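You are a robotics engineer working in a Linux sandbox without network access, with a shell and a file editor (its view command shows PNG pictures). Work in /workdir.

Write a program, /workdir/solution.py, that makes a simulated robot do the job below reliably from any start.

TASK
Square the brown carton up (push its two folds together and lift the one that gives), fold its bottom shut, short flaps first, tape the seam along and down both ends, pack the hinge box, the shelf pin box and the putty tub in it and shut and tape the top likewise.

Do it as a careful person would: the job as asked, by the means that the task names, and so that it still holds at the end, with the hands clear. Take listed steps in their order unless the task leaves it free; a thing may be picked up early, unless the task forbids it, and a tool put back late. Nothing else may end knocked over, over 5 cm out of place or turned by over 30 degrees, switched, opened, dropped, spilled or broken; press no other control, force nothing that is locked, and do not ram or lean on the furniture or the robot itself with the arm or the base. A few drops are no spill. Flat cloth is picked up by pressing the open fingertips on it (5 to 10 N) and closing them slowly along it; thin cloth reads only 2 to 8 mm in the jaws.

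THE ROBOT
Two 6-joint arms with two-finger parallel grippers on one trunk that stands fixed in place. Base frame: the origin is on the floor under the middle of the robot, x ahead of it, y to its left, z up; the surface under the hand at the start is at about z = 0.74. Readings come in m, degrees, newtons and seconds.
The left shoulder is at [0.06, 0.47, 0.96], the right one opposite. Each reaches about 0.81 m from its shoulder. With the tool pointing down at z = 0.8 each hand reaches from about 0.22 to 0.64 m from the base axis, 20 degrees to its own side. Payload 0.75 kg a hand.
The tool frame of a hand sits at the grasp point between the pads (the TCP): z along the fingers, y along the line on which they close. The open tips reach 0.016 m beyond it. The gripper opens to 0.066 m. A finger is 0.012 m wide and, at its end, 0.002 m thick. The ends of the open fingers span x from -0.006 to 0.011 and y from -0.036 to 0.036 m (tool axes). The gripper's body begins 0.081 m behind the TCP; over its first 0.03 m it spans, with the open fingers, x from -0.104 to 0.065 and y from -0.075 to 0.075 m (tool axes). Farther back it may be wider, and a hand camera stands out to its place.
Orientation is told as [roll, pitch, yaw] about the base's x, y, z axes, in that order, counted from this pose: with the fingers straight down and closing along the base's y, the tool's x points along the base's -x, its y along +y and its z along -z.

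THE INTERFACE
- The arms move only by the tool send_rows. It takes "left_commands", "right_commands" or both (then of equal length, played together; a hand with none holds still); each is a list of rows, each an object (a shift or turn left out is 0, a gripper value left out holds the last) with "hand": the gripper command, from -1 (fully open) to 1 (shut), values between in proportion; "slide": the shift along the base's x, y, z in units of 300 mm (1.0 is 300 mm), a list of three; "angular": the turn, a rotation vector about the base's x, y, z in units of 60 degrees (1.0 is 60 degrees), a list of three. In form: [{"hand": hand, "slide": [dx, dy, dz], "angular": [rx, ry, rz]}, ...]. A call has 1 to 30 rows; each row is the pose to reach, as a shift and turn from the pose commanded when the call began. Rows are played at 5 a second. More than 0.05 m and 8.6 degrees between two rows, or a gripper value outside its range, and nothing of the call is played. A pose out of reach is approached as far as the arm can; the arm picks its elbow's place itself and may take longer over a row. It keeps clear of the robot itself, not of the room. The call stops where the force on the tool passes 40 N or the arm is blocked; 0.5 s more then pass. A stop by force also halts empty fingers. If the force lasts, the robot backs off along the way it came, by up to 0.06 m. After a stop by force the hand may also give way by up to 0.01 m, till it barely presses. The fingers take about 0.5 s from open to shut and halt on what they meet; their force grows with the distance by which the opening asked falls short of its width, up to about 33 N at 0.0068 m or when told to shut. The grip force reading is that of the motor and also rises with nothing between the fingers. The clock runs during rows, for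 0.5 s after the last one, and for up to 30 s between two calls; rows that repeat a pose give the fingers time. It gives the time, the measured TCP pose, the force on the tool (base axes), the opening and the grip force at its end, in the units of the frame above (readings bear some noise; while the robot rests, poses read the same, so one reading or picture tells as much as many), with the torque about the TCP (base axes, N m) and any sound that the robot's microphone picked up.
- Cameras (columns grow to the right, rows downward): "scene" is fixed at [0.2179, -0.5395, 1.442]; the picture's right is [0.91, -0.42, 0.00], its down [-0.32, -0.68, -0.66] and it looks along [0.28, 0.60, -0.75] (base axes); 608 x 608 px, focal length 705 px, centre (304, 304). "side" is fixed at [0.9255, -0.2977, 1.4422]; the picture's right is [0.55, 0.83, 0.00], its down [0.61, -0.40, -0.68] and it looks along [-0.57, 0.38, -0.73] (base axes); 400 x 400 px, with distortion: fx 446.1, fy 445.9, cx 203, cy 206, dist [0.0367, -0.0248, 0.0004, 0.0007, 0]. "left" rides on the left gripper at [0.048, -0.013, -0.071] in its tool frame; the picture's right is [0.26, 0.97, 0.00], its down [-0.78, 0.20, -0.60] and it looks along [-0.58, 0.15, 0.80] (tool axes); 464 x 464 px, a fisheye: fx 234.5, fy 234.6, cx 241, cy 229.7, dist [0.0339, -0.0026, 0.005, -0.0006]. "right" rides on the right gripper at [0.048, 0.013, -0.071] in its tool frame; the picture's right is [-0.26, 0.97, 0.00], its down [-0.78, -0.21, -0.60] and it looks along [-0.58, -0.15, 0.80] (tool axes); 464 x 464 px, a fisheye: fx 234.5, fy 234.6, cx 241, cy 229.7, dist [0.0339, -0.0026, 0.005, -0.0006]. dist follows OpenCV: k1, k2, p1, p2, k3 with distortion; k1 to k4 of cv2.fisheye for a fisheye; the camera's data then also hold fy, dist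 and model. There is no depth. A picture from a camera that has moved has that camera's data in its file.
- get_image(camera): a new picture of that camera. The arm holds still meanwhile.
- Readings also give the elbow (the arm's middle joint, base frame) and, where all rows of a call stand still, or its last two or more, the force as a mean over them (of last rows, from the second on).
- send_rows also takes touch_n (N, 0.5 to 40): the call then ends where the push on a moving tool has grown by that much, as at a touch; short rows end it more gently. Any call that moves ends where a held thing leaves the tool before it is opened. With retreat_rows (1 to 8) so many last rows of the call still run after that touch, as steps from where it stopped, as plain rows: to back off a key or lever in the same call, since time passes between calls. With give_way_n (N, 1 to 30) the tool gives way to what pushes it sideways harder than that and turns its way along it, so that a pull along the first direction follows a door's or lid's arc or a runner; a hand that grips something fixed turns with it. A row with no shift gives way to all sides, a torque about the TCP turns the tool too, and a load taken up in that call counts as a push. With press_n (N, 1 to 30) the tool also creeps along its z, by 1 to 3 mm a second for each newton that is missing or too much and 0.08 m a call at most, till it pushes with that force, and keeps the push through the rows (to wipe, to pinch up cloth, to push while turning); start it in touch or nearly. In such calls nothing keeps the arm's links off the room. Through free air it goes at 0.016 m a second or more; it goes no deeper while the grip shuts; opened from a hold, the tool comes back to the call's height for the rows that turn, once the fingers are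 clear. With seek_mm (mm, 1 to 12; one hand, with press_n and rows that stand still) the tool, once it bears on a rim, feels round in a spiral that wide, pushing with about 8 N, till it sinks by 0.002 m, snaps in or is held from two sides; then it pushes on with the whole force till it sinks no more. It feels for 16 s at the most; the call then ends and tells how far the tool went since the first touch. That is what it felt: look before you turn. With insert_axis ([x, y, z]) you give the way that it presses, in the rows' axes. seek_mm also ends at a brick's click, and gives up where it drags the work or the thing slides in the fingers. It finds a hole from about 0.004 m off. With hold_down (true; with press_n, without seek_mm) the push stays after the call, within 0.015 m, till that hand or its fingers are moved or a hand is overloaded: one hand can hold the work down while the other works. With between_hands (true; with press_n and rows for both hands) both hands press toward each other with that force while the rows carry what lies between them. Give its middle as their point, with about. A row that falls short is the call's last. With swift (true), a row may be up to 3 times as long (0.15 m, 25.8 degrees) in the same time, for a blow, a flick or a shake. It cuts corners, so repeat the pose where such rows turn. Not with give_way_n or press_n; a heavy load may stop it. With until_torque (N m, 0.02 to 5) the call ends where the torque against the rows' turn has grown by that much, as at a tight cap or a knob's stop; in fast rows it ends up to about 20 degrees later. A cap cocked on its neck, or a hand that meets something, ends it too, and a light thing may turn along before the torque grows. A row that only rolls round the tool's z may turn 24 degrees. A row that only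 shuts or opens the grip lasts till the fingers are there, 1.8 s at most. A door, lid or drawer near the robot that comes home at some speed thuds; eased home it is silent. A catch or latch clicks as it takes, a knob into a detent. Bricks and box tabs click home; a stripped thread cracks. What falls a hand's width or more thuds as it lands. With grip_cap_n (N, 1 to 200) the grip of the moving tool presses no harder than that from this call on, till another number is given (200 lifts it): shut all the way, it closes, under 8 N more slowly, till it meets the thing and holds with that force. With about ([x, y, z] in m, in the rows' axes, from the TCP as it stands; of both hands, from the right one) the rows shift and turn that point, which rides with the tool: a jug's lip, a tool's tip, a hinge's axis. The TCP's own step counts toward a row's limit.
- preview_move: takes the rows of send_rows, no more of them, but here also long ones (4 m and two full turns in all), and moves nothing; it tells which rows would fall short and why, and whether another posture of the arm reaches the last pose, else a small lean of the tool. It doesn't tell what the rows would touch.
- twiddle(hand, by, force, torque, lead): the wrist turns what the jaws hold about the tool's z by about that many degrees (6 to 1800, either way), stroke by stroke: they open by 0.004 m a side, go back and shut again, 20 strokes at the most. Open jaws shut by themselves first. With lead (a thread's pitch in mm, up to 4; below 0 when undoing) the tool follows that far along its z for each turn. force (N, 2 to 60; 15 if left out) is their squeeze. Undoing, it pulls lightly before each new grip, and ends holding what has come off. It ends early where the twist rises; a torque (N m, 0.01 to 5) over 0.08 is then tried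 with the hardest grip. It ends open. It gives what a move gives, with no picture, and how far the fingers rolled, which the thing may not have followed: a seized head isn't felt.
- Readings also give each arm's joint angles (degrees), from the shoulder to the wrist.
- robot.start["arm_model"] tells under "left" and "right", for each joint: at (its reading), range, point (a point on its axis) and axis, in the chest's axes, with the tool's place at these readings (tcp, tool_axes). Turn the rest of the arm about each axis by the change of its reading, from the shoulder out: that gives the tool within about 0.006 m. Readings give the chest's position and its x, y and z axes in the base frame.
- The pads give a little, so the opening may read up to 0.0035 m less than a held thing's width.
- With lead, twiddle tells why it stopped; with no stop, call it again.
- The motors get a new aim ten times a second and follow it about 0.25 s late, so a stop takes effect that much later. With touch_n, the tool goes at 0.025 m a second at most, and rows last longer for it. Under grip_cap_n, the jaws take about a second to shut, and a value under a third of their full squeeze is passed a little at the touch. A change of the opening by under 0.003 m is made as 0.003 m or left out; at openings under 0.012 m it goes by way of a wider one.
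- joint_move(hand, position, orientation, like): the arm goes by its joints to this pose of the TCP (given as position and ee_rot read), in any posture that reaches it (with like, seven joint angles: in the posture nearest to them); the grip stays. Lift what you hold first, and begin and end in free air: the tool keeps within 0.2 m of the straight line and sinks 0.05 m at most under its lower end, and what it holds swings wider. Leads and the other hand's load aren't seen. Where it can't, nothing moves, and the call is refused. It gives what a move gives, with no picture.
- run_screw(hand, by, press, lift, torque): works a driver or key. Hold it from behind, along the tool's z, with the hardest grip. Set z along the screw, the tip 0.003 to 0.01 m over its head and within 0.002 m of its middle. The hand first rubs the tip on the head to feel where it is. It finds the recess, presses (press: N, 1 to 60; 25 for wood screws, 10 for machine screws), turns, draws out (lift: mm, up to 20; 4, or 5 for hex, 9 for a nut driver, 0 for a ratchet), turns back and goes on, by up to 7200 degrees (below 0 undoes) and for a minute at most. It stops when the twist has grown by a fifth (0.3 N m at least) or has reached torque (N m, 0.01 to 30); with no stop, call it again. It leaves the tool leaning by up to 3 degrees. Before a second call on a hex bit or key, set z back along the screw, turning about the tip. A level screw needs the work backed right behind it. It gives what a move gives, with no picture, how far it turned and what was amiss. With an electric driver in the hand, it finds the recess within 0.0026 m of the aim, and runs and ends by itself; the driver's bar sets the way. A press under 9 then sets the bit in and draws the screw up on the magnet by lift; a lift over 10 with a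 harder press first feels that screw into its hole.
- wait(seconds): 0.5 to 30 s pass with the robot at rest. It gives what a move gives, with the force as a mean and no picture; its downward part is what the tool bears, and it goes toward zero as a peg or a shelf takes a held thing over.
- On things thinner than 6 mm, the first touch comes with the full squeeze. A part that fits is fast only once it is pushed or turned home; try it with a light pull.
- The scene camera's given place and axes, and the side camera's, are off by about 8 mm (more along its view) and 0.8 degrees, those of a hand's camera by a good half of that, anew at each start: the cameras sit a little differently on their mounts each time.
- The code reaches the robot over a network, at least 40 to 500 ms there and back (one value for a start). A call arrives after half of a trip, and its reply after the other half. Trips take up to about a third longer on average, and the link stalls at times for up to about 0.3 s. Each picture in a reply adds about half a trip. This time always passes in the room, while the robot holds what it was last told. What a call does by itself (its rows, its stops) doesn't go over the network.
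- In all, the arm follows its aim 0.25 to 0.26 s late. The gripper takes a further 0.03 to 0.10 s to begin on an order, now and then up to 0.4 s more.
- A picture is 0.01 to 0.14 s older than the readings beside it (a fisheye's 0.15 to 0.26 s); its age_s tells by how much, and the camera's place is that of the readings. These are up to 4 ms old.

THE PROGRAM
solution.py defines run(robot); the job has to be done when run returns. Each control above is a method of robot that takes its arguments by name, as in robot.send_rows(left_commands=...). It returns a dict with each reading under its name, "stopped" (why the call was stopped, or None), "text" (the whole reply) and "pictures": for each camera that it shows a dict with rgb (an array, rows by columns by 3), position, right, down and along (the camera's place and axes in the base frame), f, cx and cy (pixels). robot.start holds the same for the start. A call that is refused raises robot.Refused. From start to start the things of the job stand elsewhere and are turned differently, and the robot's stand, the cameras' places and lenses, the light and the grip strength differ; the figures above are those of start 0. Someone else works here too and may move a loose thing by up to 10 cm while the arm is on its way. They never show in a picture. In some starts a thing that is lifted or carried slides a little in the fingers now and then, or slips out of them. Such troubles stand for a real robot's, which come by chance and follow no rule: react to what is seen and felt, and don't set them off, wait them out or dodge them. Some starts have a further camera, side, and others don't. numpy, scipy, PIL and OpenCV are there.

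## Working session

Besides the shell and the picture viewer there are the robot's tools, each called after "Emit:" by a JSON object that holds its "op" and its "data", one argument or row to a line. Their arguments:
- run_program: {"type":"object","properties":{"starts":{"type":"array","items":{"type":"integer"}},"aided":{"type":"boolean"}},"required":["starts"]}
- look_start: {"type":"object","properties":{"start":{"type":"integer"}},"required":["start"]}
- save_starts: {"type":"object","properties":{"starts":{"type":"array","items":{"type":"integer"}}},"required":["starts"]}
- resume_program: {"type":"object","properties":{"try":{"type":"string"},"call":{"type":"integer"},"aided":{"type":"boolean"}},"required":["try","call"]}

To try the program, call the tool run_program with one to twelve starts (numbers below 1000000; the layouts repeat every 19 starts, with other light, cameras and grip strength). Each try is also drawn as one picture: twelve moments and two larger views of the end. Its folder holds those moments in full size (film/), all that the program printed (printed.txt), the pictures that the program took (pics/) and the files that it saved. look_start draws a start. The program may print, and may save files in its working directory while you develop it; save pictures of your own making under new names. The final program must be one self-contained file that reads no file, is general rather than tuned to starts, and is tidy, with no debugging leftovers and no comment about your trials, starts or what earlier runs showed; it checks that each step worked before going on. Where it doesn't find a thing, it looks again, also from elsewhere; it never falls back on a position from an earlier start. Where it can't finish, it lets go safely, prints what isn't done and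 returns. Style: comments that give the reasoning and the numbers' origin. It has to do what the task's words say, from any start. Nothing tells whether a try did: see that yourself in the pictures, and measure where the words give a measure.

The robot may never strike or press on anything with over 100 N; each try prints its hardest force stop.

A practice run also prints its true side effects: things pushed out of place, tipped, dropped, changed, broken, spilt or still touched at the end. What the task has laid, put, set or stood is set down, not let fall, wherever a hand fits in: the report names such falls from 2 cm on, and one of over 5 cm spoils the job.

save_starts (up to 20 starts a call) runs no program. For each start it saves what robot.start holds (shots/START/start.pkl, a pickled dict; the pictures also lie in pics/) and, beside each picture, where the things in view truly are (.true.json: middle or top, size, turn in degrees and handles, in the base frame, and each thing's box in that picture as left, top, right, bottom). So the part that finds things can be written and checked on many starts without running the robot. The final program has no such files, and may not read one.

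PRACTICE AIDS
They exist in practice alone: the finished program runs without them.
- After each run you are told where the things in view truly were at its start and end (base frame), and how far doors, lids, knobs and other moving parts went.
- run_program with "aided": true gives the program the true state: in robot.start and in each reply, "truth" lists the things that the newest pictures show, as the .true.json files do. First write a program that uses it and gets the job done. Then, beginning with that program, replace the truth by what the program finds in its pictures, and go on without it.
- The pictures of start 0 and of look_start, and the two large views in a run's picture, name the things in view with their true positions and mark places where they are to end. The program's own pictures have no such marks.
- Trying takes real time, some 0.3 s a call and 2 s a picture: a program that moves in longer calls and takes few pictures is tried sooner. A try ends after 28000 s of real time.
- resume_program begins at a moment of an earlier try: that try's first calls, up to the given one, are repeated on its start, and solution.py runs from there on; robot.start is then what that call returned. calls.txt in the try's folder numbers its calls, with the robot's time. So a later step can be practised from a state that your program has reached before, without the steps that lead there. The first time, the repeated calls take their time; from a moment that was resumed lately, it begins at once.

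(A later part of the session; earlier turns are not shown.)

```bash
cd /workdir && wc -l src/*.py && cat src/c_motion.py src/d_task.py
```

```text
  114 src/a_geom.py
  178 src/b_vision.py
  217 src/c_motion.py
  259 src/c_seen.py
  295 src/d_task.py
   75 src/e_shut.py
  210 src/f_tape.py
  103 src/g_pack.py
 1451 total
# ---------------------------------------------------------------- moving
# Degrees by which each joint's command has to differ from its goal: the sag under the arm's
# own weight, and the lead that it takes to overcome the joint's friction.
SAG = vec(0, -0.9, -0.4, 0, 0, 0)
FRICTION = vec(0.13, 0.6, 0.45, 0.22, 0.24, 0.18)
GIVE = vec(0.72, 0.17, 0.22, 0.9, 0.45, 0.9)     # degrees that each joint yields per N m
OPEN, SHUT = -1.0, 1.0

# Fingertip position and tool axes as they truly are, and the force that the tips are to exert there.
Pose = namedtuple("Pose", "p R push", defaults=[np.zeros(3)])


def opening(width):
    """The gripper command for this gap between the fingers."""
    return max(OPEN, (0.03 - width) / 0.04)


class Hindered(Exception):
    """A move was cut short, or a step saw that it could not go on. It may be tried afresh."""


class Unfinished(Exception):
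    """A step could not be done."""


class Arm:
    """Turns true poses into commands, and readings into true poses."""

    def __init__(self, hand):
        self.hand = hand
        self.error, self.cast = np.zeros(12), None      # see View
        self.trim = np.zeros(6)           # what settling has added; it fades as the arm moves on
        self.lead = np.zeros(6)           # -1 to 1: the way that each joint last moved
        self.point, self.frame = TIP * Z, np.eye(3)      # what poses refer to, in the tool frame

    def read(self, reply):
        R = Rotation.from_euler("xyz", reply[self.hand + "_ee_rot"], degrees=True).as_matrix() @ DOWN
        self.reading = vec(*reply[self.hand + "_position"]), R
        self.joints = inverse(self.hand, *self.reading, np.delete(reply[self.hand + "_joint angles"], 2))
        self.force = vec(*reply[self.hand + "_wrist_force"])
        self.twist = vec(*reply[self.hand + "_moment"]) @ R[:, 2]
        self.width = reply[self.hand + "_width"]

    @property
    def tips(self):
        p, R = forward(self.hand, self.joints + self.error[:6])
        return Pose(p + TIP * R[:, 2], R)

    @property
    def pose(self):
        p, R = forward(self.hand, self.joints + self.error[:6])
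        return Pose(p + R @ self.point, R @ self.frame)

    @property
    def miss(self):
        return np.linalg.norm(self.pose.p - self.aim.p)

    def steer(self, thing=None):
        """From now on poses are those of a held thing that is at this pose now, or of the bare tips."""
        p, R = forward(self.hand, self.joints + self.error[:6])
        self.point, self.frame = (R.T @ (thing.p - p), R.T @ thing.R) if thing else (TIP * Z, np.eye(3))
        p, R = forward(self.hand, self.goal + self.error[:6])
        self.aim = Pose(p + R @ self.point, R @ self.frame, self.aim.push)

    def hold_here(self):
        """After a stop the robot counts its rows from the measured pose."""
        self.sent, self.aim, self.goal = self.reading, self.pose, self.joints

    def joints_for(self, pose, wrist=None):
        R, near = pose.R @ self.frame.T, np.r_[self.goal[:3], wrist] if wrist else self.goal
        return inverse(self.hand, pose.p - R @ self.point, R, near) - self.error[:6]

    def command_for(self, pose):
        goal = self.joints_for(pose)
        self.lead = np.clip(self.lead + (goal - self.goal) / 0.15, -1, 1)
        self.trim = self.trim * math.exp(-np.abs(goal - self.goal).max() / 25)
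        self.aim, self.goal = pose, goal
        command = goal + SAG + self.trim + self.lead * FRICTION
        if pose.push.any():
            wrench = np.r_[pose.push, np.cross(pose.R @ self.frame.T @ self.point, pose.push)]
            command = command + GIVE * np.degrees(wrench @ jacobian(self.hand, goal))
        return forward(self.hand, np.clip(command, JOINT_MIN + 0.5, JOINT_MAX - 0.5))

    def rows_for(self, poses, grip):
        p0, R0 = self.sent
        rows = []
        for pose in poses:
            p, R = self.sent = self.command_for(pose)
            rows.append({"slide": ((p - p0) / 0.3).tolist(), "angular": (turn_of(R @ R0.T) / 60).tolist()})
            if grip is not None:
                rows[-1]["hand"] = float(grip)
        return rows

    def correct(self):
        miss = self.goal - self.joints
        self.lead = np.where(np.abs(miss) > 0.15, np.sign(miss), self.lead)
        self.trim = np.clip(self.trim + 0.6 * miss, -1.5, 1.5)


def between(a, b, count):
    share = np.arange(1, count + 1) / count
    turns = Slerp([0, 1], Rotation.from_matrix([a.R, b.R]))(share).as_matrix()
    return [Pose(a.p + s * (b.p - a.p), R, a.push + s * (b.push - a.push)) for s, R in zip(share, turns)]


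class Body:
    def __init__(self, robot):
        self.robot = robot
        self.arms = {hand: Arm(hand) for hand in HANDS}
        self.left, self.right = self.arms.values()
        self.heard = ""                   # sounds since this was last emptied
        self.unsure = set(HANDS)          # hands of which the last commanded pose isn't known
        self.read(robot.start)
        for arm in self.arms.values():
            arm.hold_here()

    def read(self, reply):
        for arm in self.arms.values():
            arm.read(reply)
        self.heard += str(reply.get("heard") or "")
        return reply

    def call(self, control, **arguments):
        """Raises Hindered unless the robot did all of it."""
        try:
            reply = self.read(control(**arguments))
            stop, short = reply["stopped"], [key for key in reply if "out of reach" in key]
        except self.robot.Refused as refusal:
            stop, short = None, [str(refusal)]
        if stop or short:
            self.unsure.update(HANDS if short else ())
            for arm in self.arms.values():
                arm.hold_here()
            raise Hindered(stop or short[0])

    def jump(self, hand, pose, wrist=None):
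        """Go by the joints. Unlike rows this names an absolute pose, so the command is known afterwards."""
        arm = self.arms[hand]
        if wrist:
            arm.goal = np.r_[arm.goal[:3], wrist]
        p, R = arm.sent = arm.command_for(pose)
        rpy = Rotation.from_matrix(R @ DOWN).as_euler("xyz", degrees=True)
        self.call(self.robot.joint_move, hand=hand, position=p.tolist(), orientation=rpy.tolist(),
                  like=np.insert(arm.goal, 2, 0).tolist())
        self.unsure.discard(hand)

    def swing_wrist(self, hand, pose, wrist):
        """Into the posture nearest to these wrist angles. The robot doesn't always find a way at once."""
        for higher in 0.01, 0.02, 0.04:
            with suppress(Hindered):
                return self.jump(hand, pose._replace(p=pose.p + higher * Z), wrist)
        return self.jump(hand, pose, wrist)

    def move(self, speed=0.15, grip=None, left=None, right=None, within=math.inf, **options):
        """Take one hand, or both in step, through a pose or a list of poses, to within so far of the last."""
        ways = {hand: way if isinstance(way, list) else [way] for hand, way in zip(HANDS, (left, right)) if way}
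        for hand in sorted(self.unsure & set(ways)):
            self.jump(hand, self.arms[hand].pose)
        poses = {hand: [] for hand in ways}
        for leg in zip(*(zip([self.arms[hand].aim] + way, way) for hand, way in ways.items())):
            # Five rows a second; 5 degrees or 5 N a row leave room for the lead under the limit of 8.6 degrees.
            count = max(max(np.linalg.norm(b.p - a.p) * 5 / speed,
                            (np.linalg.norm(turn_of(b.R @ a.R.T)) + np.linalg.norm(b.push - a.push)) / 5)
                        for a, b in leg)
            for hand, (a, b) in zip(ways, leg):
                poses[hand] += between(a, b, max(1, math.ceil(count - 1e-6)))
        for first in range(0, max(map(len, poses.values())), 30):
            rows = {hand + "_commands": self.arms[hand].rows_for(poses[hand][first:first + 30], grip) for hand in ways}
            self.call(self.robot.send_rows, **rows, **options)
        for arm in map(self.arms.get, ways):
            if arm.miss > within:
                raise Hindered(f"the {arm.hand} hand has slipped or is caught, {arm.miss:.3f} m from its aim")

    def settle(self, *hands, within=0.0015):
        """In free air: take out what the soft joints still miss their aim by."""
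        for _ in range(4):
            off = [arm for arm in map(self.arms.get, hands) if arm.miss > within]
            if not off:
                return
            for arm in off:
                arm.correct()
            self.move(**{arm.hand: arm.aim for arm in off})

    def grip(self, hand, value, **options):
        self.move(grip=value, **{hand: self.arms[hand].aim}, **options)

    def pause(self, seconds):
        self.read(self.robot.wait(seconds=seconds))

    def look(self, *hands):
        """Pictures lag by up to 0.26 s, so the arms first come to rest."""
        self.pause(0.5)
        views = []
        for arm in map(self.arms.get, hands):
            data = self.robot.get_image(camera=arm.hand)["pictures"][arm.hand]
            views.append(View(arm.hand, data, arm.joints, arm.error, arm.cast))
            arm.cast = views[-1].cast
        return views

    def withdraw(self, *hands):
        """Back along the fingers, then up to over the standing carton's flaps."""
        for hand in hands:
            p, R, _ = self.arms[hand].pose
            back = p - 0.03 * R[:, 2]
            with suppress(Hindered):
                self.move(0.06, **{hand: [Pose(back, R), Pose(vec(*back[:2], max(back[2], 1.02)), R)]})

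    @contextmanager
    def attempt(self, *hands):
        """If the work within is hindered, these hands get clear; the caller then looks how things stand."""
        try:
            yield
        except Hindered as reason:
            print("Backing off:", reason)
            self.withdraw(*hands)


# ---------------------------------------------------------------- looking
def leaning(hand, lean, spin, pitch=0):
    """Fingers down, spun about the upright, then leant to point toward the other arm and pitched to
    point back at the robot. At a spin of 90 the camera is on the inner side, at -90 on the outer."""
    s = SIDE[hand]
    return turn(pitch * Y) @ turn(-s * lean * X) @ turn(s * spin * Z) @ DOWN


# Fingertip x, y (own side), z, then lean, spin and pitch: postures as unlike as those of the job,
# all with the marked-out work place in the part of the picture that the fingers leave free.
SURVEY = [(0.36, 0.15, 0.97, 10, 0, 0), (0.36, 0.13, 0.95, 30, 60, 0), (0.38, 0.16, 0.95, 15, -80, 0),
          (0.42, 0.20, 0.91, 55, -40, 15), (0.33, 0.20, 0.91, 60, 10, -25)]
SURE = 0.45      # the contrast of a fit that is believed: a right one has 0.6 or more, a wrong one about 0.3


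def survey(body):
    """Find the flat carton and, from its known size, both arms' errors."""
    for higher in 0, 0.02, 0.06, 0.1:
        views = []
        for x, y, z, *turns in SURVEY:
            poses = {hand: Pose(vec(x, SIDE[hand] * y, z + higher), leaning(hand, *turns)) for hand in HANDS}
            # The hand that starts nearer the middle gets out of the other's way first.
            for hand in sorted(body.unsure, key=lambda hand: SIDE[hand] * body.arms[hand].pose.p[1]):
                body.jump(hand, poses[hand])
            with body.attempt():
                body.move(**poses)
            views += body.look(*HANDS)
        rough = rough_flat(views)
        if rough is None:
            continue
        errors, (x, y, yaw) = calibrate(views, rough)
        carton = Carton(x + SHORT / 2 * sin(yaw), y - SHORT / 2 * cos(yaw), yaw, True, 0, 0, 0, FLAT)
        # It fits every picture only if it lay still meanwhile.
        if min(Sight(pair, card).contrast(carton.faces(), 6) for pair in zip(views[::2], views[1::2])) > SURE:
            for hand, arm in body.arms.items():
                arm.error = errors[hand]
                arm.steer()
            return carton
    raise Unfinished("the flat carton is not to be seen")


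def overlook(body, y, farther=0):
    body.move(grip=OPEN, **{hand: Pose(vec(0.39, y + SIDE[hand] * (0.19 + farther), 1.07), leaning(hand, 38, 0, 6))
                            for hand in HANDS})
    return body.look(*HANDS)


def find_carton(body, *guesses):
    """Look from both ends, and if that leaves doubt, again from wider apart."""
    for farther in 0, 0.05, 0.1:
        carton, contrast = fit_carton(overlook(body, np.clip(guesses[0].y, -0.12, 0.12), farther), guesses)
        if contrast > SURE:
            return carton
        guesses = (*guesses, carton)
    raise Unfinished("the carton is not to be made out")


def find_gun(body):
    for place in (0.42, -0.32, 1.04), (0.42, -0.2, 1.08), (0.38, -0.42, 1.08):
        body.move(grip=OPEN, right=Pose(vec(*place), leaning("right", 3, 0, 5)))
        gun, contrast = fit_lying_gun(body.look("right"))
        if contrast > SURE:
            return gun
    raise Unfinished("the tape gun is not to be seen")


def find_good(body, good):
    for x, y, spin in (0.40, 0.36, -90), (0.40, 0.32, 0), (0.42, 0.22, -60):
        body.move(grip=OPEN, left=Pose(vec(x, y, 1.03), leaning("left", 0, spin)))
        top, contrast = fit_good(body.look("left"), good)
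        if contrast > SURE:
            return top
    raise Unfinished(f"the {good.name} is not to be seen")


WORK_X = 0.376      # midway between the robot's base plate and the placard


class Bench:
    """The free stretch of table between the tape gun and the goods."""

    def __init__(self, body):
        self.gun = find_gun(body)
        tops = {good: find_good(body, good) for good in GOODS}
        self.left_edge = min(top.p[1] + (good_faces(good) @ top.R[1]).min() for good, top in tops.items())

    @property
    def right_edge(self):
        return (self.gun.p + self.gun.R @ (ROLL - ROLLER))[1] + ROLL_RADIUS

    @property
    def middle(self):
        """The carton's x, y, yaw for work with both hands; a level hand needs 0.25 m from there."""
        y = min(self.right_edge + 0.27, (self.right_edge + self.left_edge) / 2)
        return vec(WORK_X, np.clip(y, -0.04, 0.09), 0)

    @property
    def for_packing(self):
        """Farther right the left arm would be at full stretch over the flaps."""
        return np.maximum(self.middle, (0, 0.02, 0))


# ---------------------------------------------------------------- squaring up
class Folds:
    """Poses of the shut fingertips on the two folds of the carton while it lies on a long wall."""

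    def __init__(self, carton):
        self.R = turn(carton.yaw * Z)
        self.origin = vec(carton.x, carton.y, TABLE + BOARD) - LONG / 2 * self.R[:, 1]
        self.raised = dict.fromkeys(HANDS, 0.0)      # how much too high each fingertip's height reads

    def corner(self, hand, y, z, lean, squeeze=0, down=0):
        """The tips' leading corner, 9 mm off the tool's axis, at y, z from the right fold's crease.
        A corner lets the fold turn; a finger's flat side would hold it shut."""
        R = self.R @ leaning(hand, lean, 90)
        return Pose(self.origin + self.R @ vec(0, y, z + self.raised[hand]) - 0.009 * R[:, 0], R,
                    self.R @ vec(0, -SIDE[hand] * squeeze, -down))

    def lifter(self, angle, squeeze=0, down=0, y=0, z=0):
        """The left fold is the one that gives: it rises on an arc as wide as a short wall."""
        return self.corner("left", LONG + SHORT * cos(angle) + y, SHORT * sin(angle) + z, 17, squeeze, down)

    def anvil(self, angle, squeeze=0, down=0, y=0, z=0):
        """Its heel is on the table. It leans back as the wall rises, since the camera stands out 34 degrees."""
        lean = np.interp(angle, (55, 88), (17, 38))
        return self.corner("right", y - 0.003 * sin(angle), z + 0.011 * sin(lean) - BOARD, lean, squeeze, down)


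def reach_folds(body, carton, bench):
    """Bring a fingertip to each fold. The gun may lie 2 cm from the right one, so the hands come in steeply."""
    folds, angle, lean = Folds(carton), carton.wall, np.interp(carton.wall, (20, 80), (-10, 35))

    def beside(z, down=0):
        return {"left": folds.corner("left", LONG + SHORT * cos(angle) + 0.014, SHORT * sin(angle - FLAT) + z,
                                     min(lean, 17), 0, down),
                "right": folds.corner("right", -0.011, z, lean, 0, down)}

    body.move(grip=SHUT, **beside(0.2 - 0.1 * sin(angle)))
    body.move(**beside(0.07))
    if Sight(body.look(*HANDS), card).contrast(carton.faces(), 9) < SURE:
        raise Hindered("the carton is no longer where it was seen")
    body.move(0.05, **beside(0.01), within=0.012)
    body.settle(*HANDS)
    if angle == FLAT:
        # The folds are 7 mm high; a light touch on the table tells each tip's height better than sight.
        body.move(0.02, **beside(-BOARD - 0.002, 2))
        folds.raised = {hand: arm.pose.p[2] - arm.aim.p[2] - 0.002 for hand, arm in body.arms.items()}
    body.move(**beside(-0.001))
    # To lean, each hand needs 6 cm beside its fold; the carton is shoved away from what is nearer than that.
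    y = folds.origin[1]
    folds.origin += folds.R[:, 1] * (np.clip(y, bench.right_edge + 0.06, bench.left_edge - 0.065 - LONG - SHORT) - y)
    body.move(0.04, left=folds.lifter(angle, y=0.014), right=folds.anvil(angle, y=0.005, z=0.002))
    body.move(0.02, right=[folds.anvil(angle, y=-0.002, z=0.002), folds.anvil(angle, 0, 2, -0.002)])
    body.settle("left", within=0.001)
    body.move(0.02, left=folds.lifter(angle))
    return folds


def push_open(body, carton, bench):
    def squeeze(angle):
        """Like a toggle, the flat carton takes 26 N at first and little once it has begun to open."""
        return np.interp(angle, (5, 8, 14, 25, 35, 45, 58), (26, 24, 18, 10, 7, 5, 4))

    folds, first = reach_folds(body, carton, bench), carton.wall
    for force in np.linspace(2, squeeze(first), 5):
        body.move(left=folds.lifter(first, force), right=folds.anvil(first, force, 1), within=0.012)
    arc = [(max(a, first), squeeze(max(a, first))) for a in (5, 8, 14, 25, 35, 45, 58)]
    for part in arc[:2], arc[2:4], arc[4:]:
        body.move(0.03, left=[folds.lifter(*a) for a in part], right=[folds.anvil(*a, z=a[0] / 2e4) for a in part],
                  within=0.014)
    # Between the tips it goes to where the right wall can swing out 0.1 m without meeting the gun.
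    folds.origin, folds.R = vec(WORK_X, bench.middle[1] + 0.05 - LONG / 2, TABLE + BOARD), np.eye(3)
    body.move(0.06, left=folds.lifter(*arc[-1]), right=folds.anvil(*arc[-1], z=0.0035))
    body.move(0.04, left=[folds.lifter(a, 2, 2) for a in (73, 88)], right=[folds.anvil(a, 2, z=0.002) for a in (73, 88)])
    # Pinned to the table by the left hand, it is bent on by the 42 degrees that its creases spring back.
    body.move(left=folds.lifter(90, 2, 12))
    body.move(right=[folds.corner("right", -0.06, 0.09, 38), folds.corner("right", -0.2, 0.16, 45)])
    body.move(0.06, left=[folds.lifter(a, 1, 10 if a < 115 else 5) for a in np.linspace(90, 132, 8)])
    body.pause(SETTING)
    body.move(0.06, left=[folds.lifter(a, z=max(0, 100 - a) / 1000) for a in np.linspace(132, 65, 10)])


SETTING = 6      # seconds in which a held crease takes its set


def square_up(body, carton, bench):
    square = Carton(*(bench.middle + 0.05 * Y), True, 0, 0, 0)
    carton = find_carton(body, carton)
    for _ in range(5):
        with body.attempt(*HANDS):
            push_open(body, carton._replace(wall=carton.wall if carton.wall > 6 else FLAT), bench)
        carton = find_carton(body, square, square._replace(wall=45), square._replace(wall=5), carton)
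        if carton.wall > 80:
            return carton._replace(wall=90)
    raise Unfinished("the carton does not stay square")


# ---------------------------------------------------------------- shifting and turning over
def both(body, place, carton, stations, **options):
    """Both hands alike, each at its own end of the carton, so that their pushes cancel."""
    body.move(**{hand: [place(carton, hand, *station) for station in stations] for hand in HANDS}, **options)


def on_short_wall(carton, hand, off=0, up=0, push=0):
    """Both open fingertips side by side. A lying carton is pushed low down, or it would shear."""
    s, frame, R = SIDE[hand], turn(carton.yaw * Z), leaning(hand, 24, -90)
    z = TABLE + 0.04 if carton.lying else carton.rim[2] - 0.02
    spot = vec(0, s * (END + off), z + up) + 0.002 * R[:, 0]
    return Pose(vec(carton.x, carton.y, 0) + frame @ spot, frame @ R, -s * push * frame @ Y)


def round_corner(carton, hand, off=0, up=0, push=0):
    """One open fingertip on each side of an upright edge. The right wrist would pass
    through straight if it leant as far as the left, so its slimmer side leads."""
    s, (lean, spin, front) = SIDE[hand], (35, -90, -0.002) if hand == "left" else (14, 90, 0.009)
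    R = turn(-33 * Z) @ leaning(hand, lean, spin)
    spot = s * vec(SHORT / 2 + BOARD + off - 0.033 * cos(33), END + off - 0.033 * sin(33), 0)
    return carton.pose(spot + (up - 0.02) * Z - front * R[:, 0], R, -s * push * vec(0.3, 1, 0))


def shove(body, hold, *places):
    """Loosely between both hands: a squeeze would tilt the carton onto one end, about which it would swing."""
    way = [places[0].at(place) for a, b in zip(places, places[1:]) for place in np.linspace(a[:3], b[:3], 7)]
    both(body, hold, way[0], [(0.03, 0.06), (0.014,)], grip=OPEN)
    body.settle(*HANDS, within=0.003)
    body.move(0.06, **{hand: [hold(step, hand) for step in way] for hand in HANDS})
    both(body, hold, way[-1], [(0, 0, 4), (0,), (0.012,)], speed=0.05)
    both(body, hold, way[-1], [(0.03, 0.06)])


def clasp(spot, hand, yaw, off=0, squeeze=0, up=0, lean=80):
    """The shut fingertips end-on against a short wall: only their ends grip on card."""
    s, frame = SIDE[hand], turn(yaw * Z)
    return Pose(spot + frame @ vec(0, s * (END + off), up), frame @ leaning(hand, lean, -75), -s * squeeze * frame @ Y)


def carry(body, way, squeeze):
    """Clasp the carton between both hands and take it along a way of (point between the tips, yaw)."""
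    (start, yaw), (end, _) = way[0], way[-1]
    both(body, clasp, start, [(yaw, 0.04, 0, 0.14, 45), (yaw, 0.015, 0, 0.04, 70), (yaw, 0.01)], grip=SHUT)
    body.settle(*HANDS)
    both(body, clasp, start, [(yaw,), (yaw, 0, squeeze)], speed=0.04)
    body.move(0.1, **{hand: [clasp(spot, hand, yaw, 0, squeeze) for spot, yaw in way[1:-1]] for hand in HANDS})
    both(body, clasp, end, [(0, 0, squeeze), (0,), (0, 0.008, 0, 0.002)], speed=0.03)
    both(body, clasp, end, [(0, 0.015, 0, 0.04, 70), (0, 0.04, 0, 0.1, 55)])


def drag(body, carton, goal):
    steps = [carton.at(place) for place in np.linspace(carton[:3], goal[:3], 8)]
    carry(body, [(step.middle + 0.035 * step.R[:, 2], step.yaw) for step in steps], 6)


def shift(body, carton, bench, goal, within):
    """Move the carton over the table till it is seen that near to the goal's x, y and yaw."""
    for _ in range(9):
        off = np.abs(goal - carton[:3]) > within
        if not off.any():
            return carton
        hoped = carton.at(goal)
        with body.attempt(*HANDS):
            if carton.long >= 40 and not carton.lying:
                # With the flaps out of the way, two opposite corners guide it in every direction.
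                shove(body, round_corner, carton, hoped)
            elif off[0] and np.all(np.abs(bench.middle - carton[:3])[1:] < (0.02, 10)):
                # The fingers' sides are slick, so along x it has to be dragged; only the middle has room for that.
                drag(body, carton, hoped := carton.at(bench.middle))
            else:
                hoped = carton._replace(y=bench.middle[1] if off[0] else goal[1], yaw=0)
                shove(body, on_short_wall, carton, carton._replace(yaw=0), hoped)
        carton = carton.at(find_carton(body, hoped, carton)[:3])
    raise Unfinished("the carton does not go where the hands need it")


def tip_over(body, carton, bench):
    """A quarter turn that brings the far side up. Lifted 43 mm beyond its middle, the carton
    swivels on the fingertips and hangs that way by itself."""
    if carton.lying:
        after, rise = carton.at(bench.middle)._replace(lying=False), 0
    else:       # the folded flaps put its centre of mass 12 mm toward the open end
        after, rise = Carton(*(bench.middle - 0.04 * X), True, 0, 0, 90), -0.012
    for squeeze in 5, 7, 9, 9:
        carton = shift(body, carton, bench, bench.middle, (0.06, 0.015, 6))
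        start = carton.middle + turn(carton.yaw * Z) @ vec(0.043, 0, rise)
        end = after.middle + vec(-rise, 0, 0.043)
        # So high that the corner on which it rolls just leaves the table.
        top = vec(*end[:2], TABLE + math.hypot(start[2] - TABLE, end[2] - TABLE) + 0.015)
        up = [(start + (k, k, min(1, 0.15 + 1.8 * k)) * (top - start), (1 - k) * carton.yaw) for k in np.linspace(0, 1, 7)]
        with body.attempt(*HANDS):
            carry(body, [(start, carton.yaw), *up, (end + 0.012 * Z, 0), (end + 0.002 * Z, 0)], squeeze)
        carton = find_carton(body, after, carton)._replace(wall=90)
        if carton.lying == after.lying:
            return carton
    raise Unfinished("the carton does not turn over")
```

```bash
cd /workdir && cat src/c_seen.py src/e_shut.py
```

```text
# ---------------------------------------------------------------- fitting shapes to pictures
def quad(a, b, c, d):
    """A face as 24 points, since its edges are curved in a fisheye."""
    return np.concatenate([np.linspace(p, q, 6, endpoint=False) for p, q in ((a, b), (b, c), (c, d), (d, a))])


def block(low, high):
    ring = np.array([(0, 0, 0), (0, 1, 0), (0, 1, 1), (0, 0, 1)])
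    return [quad(*(low + np.roll(ring + side * X, k, 1) * np.subtract(high, low))) for k in range(3) for side in (0, 1)]


def disc(centre, radius):
    return np.array([centre + radius * vec(cos(a), sin(a), 0) for a in range(0, 360, 15)])


class Sight:
    """Pictures in which each pixel speaks for a thing's colour (1), against it (-1) or is too dark to tell."""

    def __init__(self, views, colour):
        self.views, self.votes = views, []
        for view in views:
            rgb = cv2.blur(view.rgb, (3, 3))
            vote = np.clip(colour(rgb), -1, 1)
            self.votes.append(np.float32(vote * np.clip(rgb.max(2) / np.where(vote > 0, 0.1, 0.3) - 0.7, 0, 1)))

    def masks(self, faces):
        for view in self.views:
            mask = np.zeros(view.rgb.shape[:2], np.uint8)
            for polygon in np.int32(view.pixel(faces) * 16):
                cv2.fillPoly(mask, [polygon], 1, shift=4)
            yield mask

    def score(self, faces):
        return sum(cv2.mean(vote, mask)[0] * cv2.countNonZero(mask) for vote, mask in zip(self.votes, self.masks(faces)))

    def contrast(self, faces, width=3):
        """1 if the colour fills so many px within the whole outline and none outside it; 0 by chance."""
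        inner, outer, ring = [], [], np.ones((2 * width + 1, 2 * width + 1), np.uint8)
        for vote, mask in zip(self.votes, self.masks(faces)):
            inner += list(vote[mask > cv2.erode(mask, ring)])
            outer += list(vote[mask < cv2.dilate(mask, ring)])
        return sum(s * np.sum(band) / (np.abs(band).sum() + 20) for s, band in ((0.5, inner), (-0.5, outer)))

    def fit(self, faces_at, guesses, steps):
        """From the best of the guesses, climb to the values whose faces cover the most of the colour."""
        x = np.array(max(guesses, key=lambda guess: self.score(faces_at(guess))), float)
        for scale in (1, -0.4, 0.15):
            simplex = x + scale * np.vstack([0 * x, np.diag(steps)])
            x = minimize(lambda x: -self.score(faces_at(x)), x, method="Nelder-Mead",
                         options={"initial_simplex": simplex, "maxfev": 6 * len(x)**2}).x
        return x

    def spots(self, z, size, count=4):
        """Places at this height above the table round which the colour is densest."""
        step = 0.005
        grid = np.stack(np.meshgrid(np.arange(0.17, 0.66, step), np.arange(-0.62, 0.62, step), [z]), -1)[:, :, 0]
        votes = sum(view.inside(view.pixel(grid)) * sample(vote, view.pixel(grid)).clip(0)
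                    for view, vote in zip(self.views, self.votes))
        dense, found = cv2.GaussianBlur(votes, (0, 0), size / step / 3), []
        for _ in range(count):
            found.append(grid[np.unravel_index(dense.argmax(), dense.shape)])
            dense[np.linalg.norm(grid - found[-1], axis=2) < size / 2] = -1
        return found


# ---------------------------------------------------------------- the carton
END = LONG / 2 + BOARD       # a short wall's outer face
FLAT = 2                     # degrees between the walls of the flat carton


class Carton(namedtuple("Carton", "x y yaw lying short long lower wall", defaults=[90])):
    """The middle of its walls, its heading, whether it lies on a long wall, and by how many degrees the upper
    (if it lies, the far) short and long flaps and the lower ones are folded in."""

    def at(self, place):
        return Carton(*place, *self[3:])

    @property
    def R(self):
        """Its axes: x across the seam, y along it, z out of the upper opening."""
        return turn(self.yaw * Z) @ turn(90 * self.lying * Y)

    @property
    def middle(self):
        height = SHORT / 2 + BOARD if self.lying else HALF_HEIGHT + max(FLAP * cos(self.lower), BOARD / 2)
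        return vec(self.x, self.y, TABLE + height)

    @property
    def rim(self):
        """The origin of its axes, midway between the upper long flaps' creases."""
        return self.middle + HALF_HEIGHT * self.R[:, 2]

    def pose(self, p, R, push=(0, 0, 0)):
        return Pose(self.rim + self.R @ p, self.R @ R, self.R @ push)

    def faces(self, flaps=None):
        """Walls and flaps; flaps gives the four upper ones each its own angle."""
        across = vec(-SHORT * sin(self.wall) - 2 * BOARD, SHORT * cos(self.wall), 0)
        a, b = vec(SHORT / 2 + BOARD, -END, 0), vec(SHORT / 2 + BOARD, END, 0)
        ring, corners = (a, b, b + across, a + across, a), []
        for p, q, angle in zip(ring, ring[1:], flaps or 2 * (self.long, self.short)):
            along = unit(q - p)
            inward, half = vec(-along[1], along[0], 0), (HALF_HEIGHT - BOARD * (np.linalg.norm(q - p) < LONG)) * Z
            # The corners are notched by the card's thickness, and each flap is 6 mm narrower than its wall.
            p, q = p + 0.002 * along + 0.0005 * inward, q - 0.002 * along + 0.0005 * inward
            corners.append((p - half, q - half, q + half, p + half))
            p, q = p + 0.004 * along, q - 0.004 * along
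            for s, fold in (1, angle), (-1, self.lower):
                edge = s * half + FLAP * (sin(fold) * inward + s * cos(fold) * Z)
                corners.append((p + s * half, q + s * half, q + edge, p + edge))
        return self.middle + quad(*np.swapaxes(corners, 0, 1)).swapaxes(0, 1) @ self.R.T


def card(rgb):
    return (warmth(rgb) - 0.12) / 0.07


def fit_carton(views, guesses):
    """The carton in whichever of the guessed states fits the pictures best, and how well."""
    sight, fits = Sight(views, card), []
    for guess in guesses:
        for yaw in guess.yaw + vec(0, -25, 25):
            places = [(guess.x + x, guess.y + y, yaw) for x in (0, -0.06, 0.06) for y in (0, -0.06, 0.06)]
            fits.append(guess.at(sight.fit(lambda x: guess.at(x).faces(), places, (0.02, 0.02, 8))))
    best = max(fits, key=lambda fit: sight.score(fit.faces()))
    flaps = 2 * [best.long, best.short]
    if best.lying and not best.long:
        *place, wall = sight.fit(lambda x: best.at(x[:3])._replace(wall=x[3]).faces(),
                                 [(*best[:3], best.wall)], (0.01, 0.01, 3, 10))
        best = best.at(place)._replace(wall=wall)
    elif not best.lying:
        for i in (0, 2, 1, 3):
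            # A flap that is hidden keeps its guess: 20 px have to speak for each 5 degrees of change.
            flaps[i] = max(range(0, 91, 5), key=lambda angle: sight.score(best.faces(flaps[:i] + [angle] + flaps[i + 1:]))
                           - 4 * abs(angle - flaps[i]))
        place = sight.fit(lambda x: best.at(x).faces(flaps), [best[:3]], (0.005, 0.005, 2))
        best = best.at(place)._replace(long=min(flaps[::2]), short=min(flaps[1::2]))
    return best, sight.contrast(best.faces(flaps))


def bare_spots(views, carton):
    """Of spots 2 cm apart up the right end, along the seam and down the left end, those without tape.
    Tape is warmer by 0.13 or more than the card 5 cm to either side."""
    legs = [[vec(0, s * END, z) for z in (-0.01, -0.03, -0.048)] for s in (-1, 1)]
    spots = legs[0][::-1] + [vec(0, y, BOARD / 2) for y in np.linspace(-0.1, 0.1, 11)] + legs[1]
    across = np.outer((-0.008, 0, 0.008, -0.05, -0.042, 0.042, 0.05), X)
    bare = []
    for number, spot in enumerate(spots):
        view = views[int(spot[1] < 0)]
        seen = warmth(sample(cv2.blur(view.rgb, (3, 3)), view.pixel(carton.rim + (spot + across) @ carton.R.T)))
        if np.median(seen[:3]) - np.median(seen[3:]) < 0.06:
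            bare.append(number)
    return bare


# ---------------------------------------------------------------- the tape gun
ROLLER, ROLL, ROLL_RADIUS = vec(0.2346, -0.033, 0), vec(0.129, 0.027, 0), 0.055
GUN_RED = np.array(block(vec(-0.06, -0.0105, -0.014), vec(0.062, 0.0105, 0.014))
                   + [disc(ROLL + 0.026 * Z, 0.038)]) - ROLLER
TAPE_RUN = np.r_[disc(ROLL - ROLLER, ROLL_RADIUS), disc(0 * Z, 0.0125)][::2]
GUN_TAPE = np.array([(a - 0.024 * Z, a + 0.024 * Z, b + 0.024 * Z, b - 0.024 * Z) for a, b in zip(TAPE_RUN, TAPE_RUN[1:])])
GUN_LIES = TABLE + 0.029
HOLD = vec(0.043, 0, -0.022)


def red(rgb):
    r, g, b = np.moveaxis(rgb, 2, 0)
    return (np.minimum(r - g, r - 2 * g + b) / (r + 0.1) - 0.13) / 0.08


def gun_faces(gun, faces=GUN_RED):
    return gun.p + faces @ gun.R.T


def lying_gun(x, y, yaw):
    """The gun's pose from the place of its roll."""
    return Pose(vec(x, y, GUN_LIES) + turn(yaw * Z) @ (ROLLER - ROLL), turn(yaw * Z))


def fit_lying_gun(views):
    sight = Sight(views, red)
    guesses = [(x, y, yaw) for x, y, _ in sight.spots(GUN_LIES + 0.026, 0.07) for yaw in range(-180, 180, 8)]
    gun = lying_gun(*sight.fit(lambda x: gun_faces(lying_gun(*x)), guesses, (0.01, 0.01, 5)))
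    return gun, sight.contrast(gun_faces(gun))


def amber(rgb):
    r, _, b = np.moveaxis(rgb, 2, 0)
    return ((r - b) / (r + b + 0.02) - 0.38) / 0.08


def in_jaws(tips, pivot=-2, slid=0):
    """The held gun, turned about the jaws' closing axis and slid out along its handle. It mostly droops to -2."""
    R = tips.R @ DOWN @ turn(180 * Z) @ turn(pivot * Y)
    return Pose(tips.p + R @ (ROLLER - HOLD + vec(slid, 0.004, 0)), R)


def fit_held_gun(view, tips):
    """Where the roller is, from the tape that runs down to it as the other hand sees it head-on."""
    def faces(hold):
        return gun_faces(in_jaws(tips, *hold), GUN_TAPE)

    sight = Sight([view], amber)
    hold = sight.fit(faces, [(pivot, 0.004) for pivot in range(-20, 21, 4)], (3, 0.005))
    return Pose(in_jaws(tips, *hold).p, in_jaws(tips).R), sight.contrast(faces(hold))


# ---------------------------------------------------------------- the goods
def blue(rgb):
    r, g, b = np.moveaxis(rgb, 2, 0)
    return (((b - np.maximum(r, g)) / (b + 0.1) - 0.15) / 0.08).clip(-0.3)


def green(rgb):
    r, g, b = np.moveaxis(rgb, 2, 0)
    return (((g - np.maximum(r, b)) / (g + 1) - 0.1) / 0.04).clip(-0.3)


def yellow(rgb):
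    r, g, b = np.moveaxis(rgb, 2, 0)
    return ((np.min([r - b, 2 * g - r - b, 3 * r - 2.5 * g], 0) / (r + 0.2) - 0.16) / 0.08).clip(-0.3)


# Berth: its place on the carton's floor, side by side with 1 cm between. Pitch: that of the hand that sets it there.
Good = namedtuple("Good", "name colour size berth pitch")
GOODS = (Good("hinge box", blue, (0.1, 0.052, 0.036), (0.019, 0.055), 16),
         Good("shelf pin box", green, (0.075, 0.045, 0.03), (0.025, -0.001), 18),
         Good("putty tub", yellow, (0.054, 0.054, 0.04), (0.028, -0.06), 19))
RETURNS_BOARD = TABLE + 0.012


def good_faces(good):
    """What has the good's colour, about the middle of its top: all of a box, the lid of the tub."""
    if good.colour is yellow:
        return np.array([disc(-depth * Z, good.size[0] / 2) for depth in (0, 0.004, 0.008)])
    return np.array(block(np.multiply(good.size, (-0.5, -0.5, -1)), np.multiply(good.size, (0.5, 0.5, 0))))


def fit_good(views, good):
    sight, fits = Sight(views, good.colour), []
    for x, y, _ in sight.spots(RETURNS_BOARD + good.size[2], good.size[0], 14):
        for ground in RETURNS_BOARD, TABLE:
            shape = good_faces(good)

            def faces_at(place):
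                return vec(*place[:2], ground + good.size[2]) + shape @ turn(place[2] * Z).T

            place = sight.fit(faces_at, [(x, y, yaw) for yaw in range(0, 180, 15)], (0.008, 0.008, 10))
            fits.append((Pose(vec(*place[:2], ground + good.size[2]), turn(place[2] * Z)), sight.contrast(faces_at(place))))
    return max(fits, key=lambda fit: fit[1])


def lies_inside(views, carton, good):
    """Its colour shows through the carton's mouth."""
    mouth = carton.rim + quad(*[(0.065 * x, 0.095 * y, FLAP) for x, y in ((1, 1), (1, -1), (-1, -1), (-1, 1))]) @ carton.R.T
    sight = Sight(views, lambda rgb: good.colour(rgb / np.maximum(rgb.max(2, keepdims=True), 0.2)))      # it is shady there
    return sum(np.sum(vote[mask > 0] > 0.5) for vote, mask in zip(sight.votes, sight.masks(mouth[None]))) > 100


# ---------------------------------------------------------------- folding
def at_short_flap(carton, hand, lean, off=0, z=-0.01, push=0):
    """The lower fingertip braces the wall under the crease; the upper one sweeps the flap as the hand rises."""
    s, R = SIDE[hand], leaning(hand, lean, 0, -15)
    return carton.pose(vec(0.025, s * (END + off), z) - s * 0.034 * R[:, 1], R, push * R[:, 2])


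def crease_short_flaps(body, carton):
    both(body, at_short_flap, carton, [(30, 0.08, 0.08), (60, 0.045)], grip=OPEN)
    body.settle(*HANDS)
    both(body, at_short_flap, carton, [(60, 0.03)] + [(lean, 0, -0.01, 4) for lean in (60, 45, 30, 15, 5)], speed=0.04)
    body.pause(SETTING)
    both(body, at_short_flap, carton, [(10, 0.018, 0.03), (40, 0.06, 0.03)])


def gap_at_corner(angle, inset):
    """Across and up from the fingertip on the short flap to the one on the long flap."""
    radius = np.interp(angle, (0, 30), (0.04, 0.06))
    return inset + BOARD - radius * sin(angle), (radius * cos(angle) + 0.005) / sin(57)


def at_corner(carton, hand, angle, down=0, out=0, up=0, inset=0.037):
    """One fingertip pins the short flap; the hand rolls about it, so that the other sweeps a long flap."""
    s, gap = SIDE[hand], gap_at_corner(angle, inset)
    R = leaning(hand, 57, s * atan2(*gap))
    to_middle = -s * (min(0.066, math.hypot(*gap)) / 2 + 0.002) * R[:, 1] - 0.0035 * R[:, 0]
    return carton.pose(vec(s * (SHORT / 2 - inset), s * (0.085 + out), up - 0.005) + to_middle, R, -down * Z)


def catch_short_flaps(body, carton):
    both(body, at_corner, carton, [(-14, 0, 0.075, 0.05)], grip=OPEN)
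    body.settle(*HANDS)
    both(body, at_corner, carton, [(-14, 0, 0, 0.03), (-14, 2), (-14, 10)], speed=0.05)
    both(body, at_corner, carton, [(angle, 10) for angle in (0, 10, 20, 30)])
    for angle in (40, 50):
        both(body, at_corner, carton, [(angle, 10)], grip=opening(math.hypot(*gap_at_corner(angle, 0.037))))
    body.pause(SETTING)
    both(body, at_corner, carton, [(30, 8), (10, 8), (-14, 8), (-14, 0)], grip=OPEN)
    both(body, at_corner, carton, [(-14, 0, 0.003, 0.02, 0.047), (-14, 0, 0.05, 0.05, 0.05)], speed=0.04)


def on_long_flap(carton, hand, angle, push=0, up=0):
    s, R = SIDE[hand], leaning(hand, 45, 0, -12)
    along, out = vec(-s * sin(angle), 0, cos(angle)), vec(s * cos(angle), 0, sin(angle))
    crease = vec(s * (SHORT + BOARD) / 2, -s * 0.007, up)
    return carton.pose(crease + 0.053 * along + 0.005 * out - 0.0035 * R[:, 0], R, -push * out)


def crease_long_flaps(body, carton):
    both(body, on_long_flap, carton, [(5, 0, 0.05)], grip=SHUT)
    body.settle(*HANDS)
    both(body, on_long_flap, carton, [(5,)] + [(angle, min(5, angle / 8)) for angle in range(20, 91, 10)], speed=0.04)
    body.pause(SETTING)
    both(body, on_long_flap, carton, [(70,), (50,), (35, 0, 0.03)], speed=0.06)


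def fold_shut(body, carton, bench):
    """Creased card springs back by two fifths, so the flaps are folded in three stages. The long ones end
    as a roof at about 50 degrees over the short ones, which one hand can then press flat."""
    for _ in range(7):
        carton = shift(body, carton, bench, bench.middle, (0.03, 0.035, 13))
        if carton.long >= 15:
            stage, hoped = crease_long_flaps, carton._replace(short=85, long=50)
        elif carton.short >= 30:
            stage, hoped = catch_short_flaps, carton._replace(short=85, long=25)
        else:
            stage, hoped = crease_short_flaps, carton._replace(short=55)
        with body.attempt(*HANDS):
            stage(body, carton)
        carton = find_carton(body, hoped, carton)
        if carton.long >= 40:
            return carton
    raise Unfinished("the flaps do not stay folded")
```

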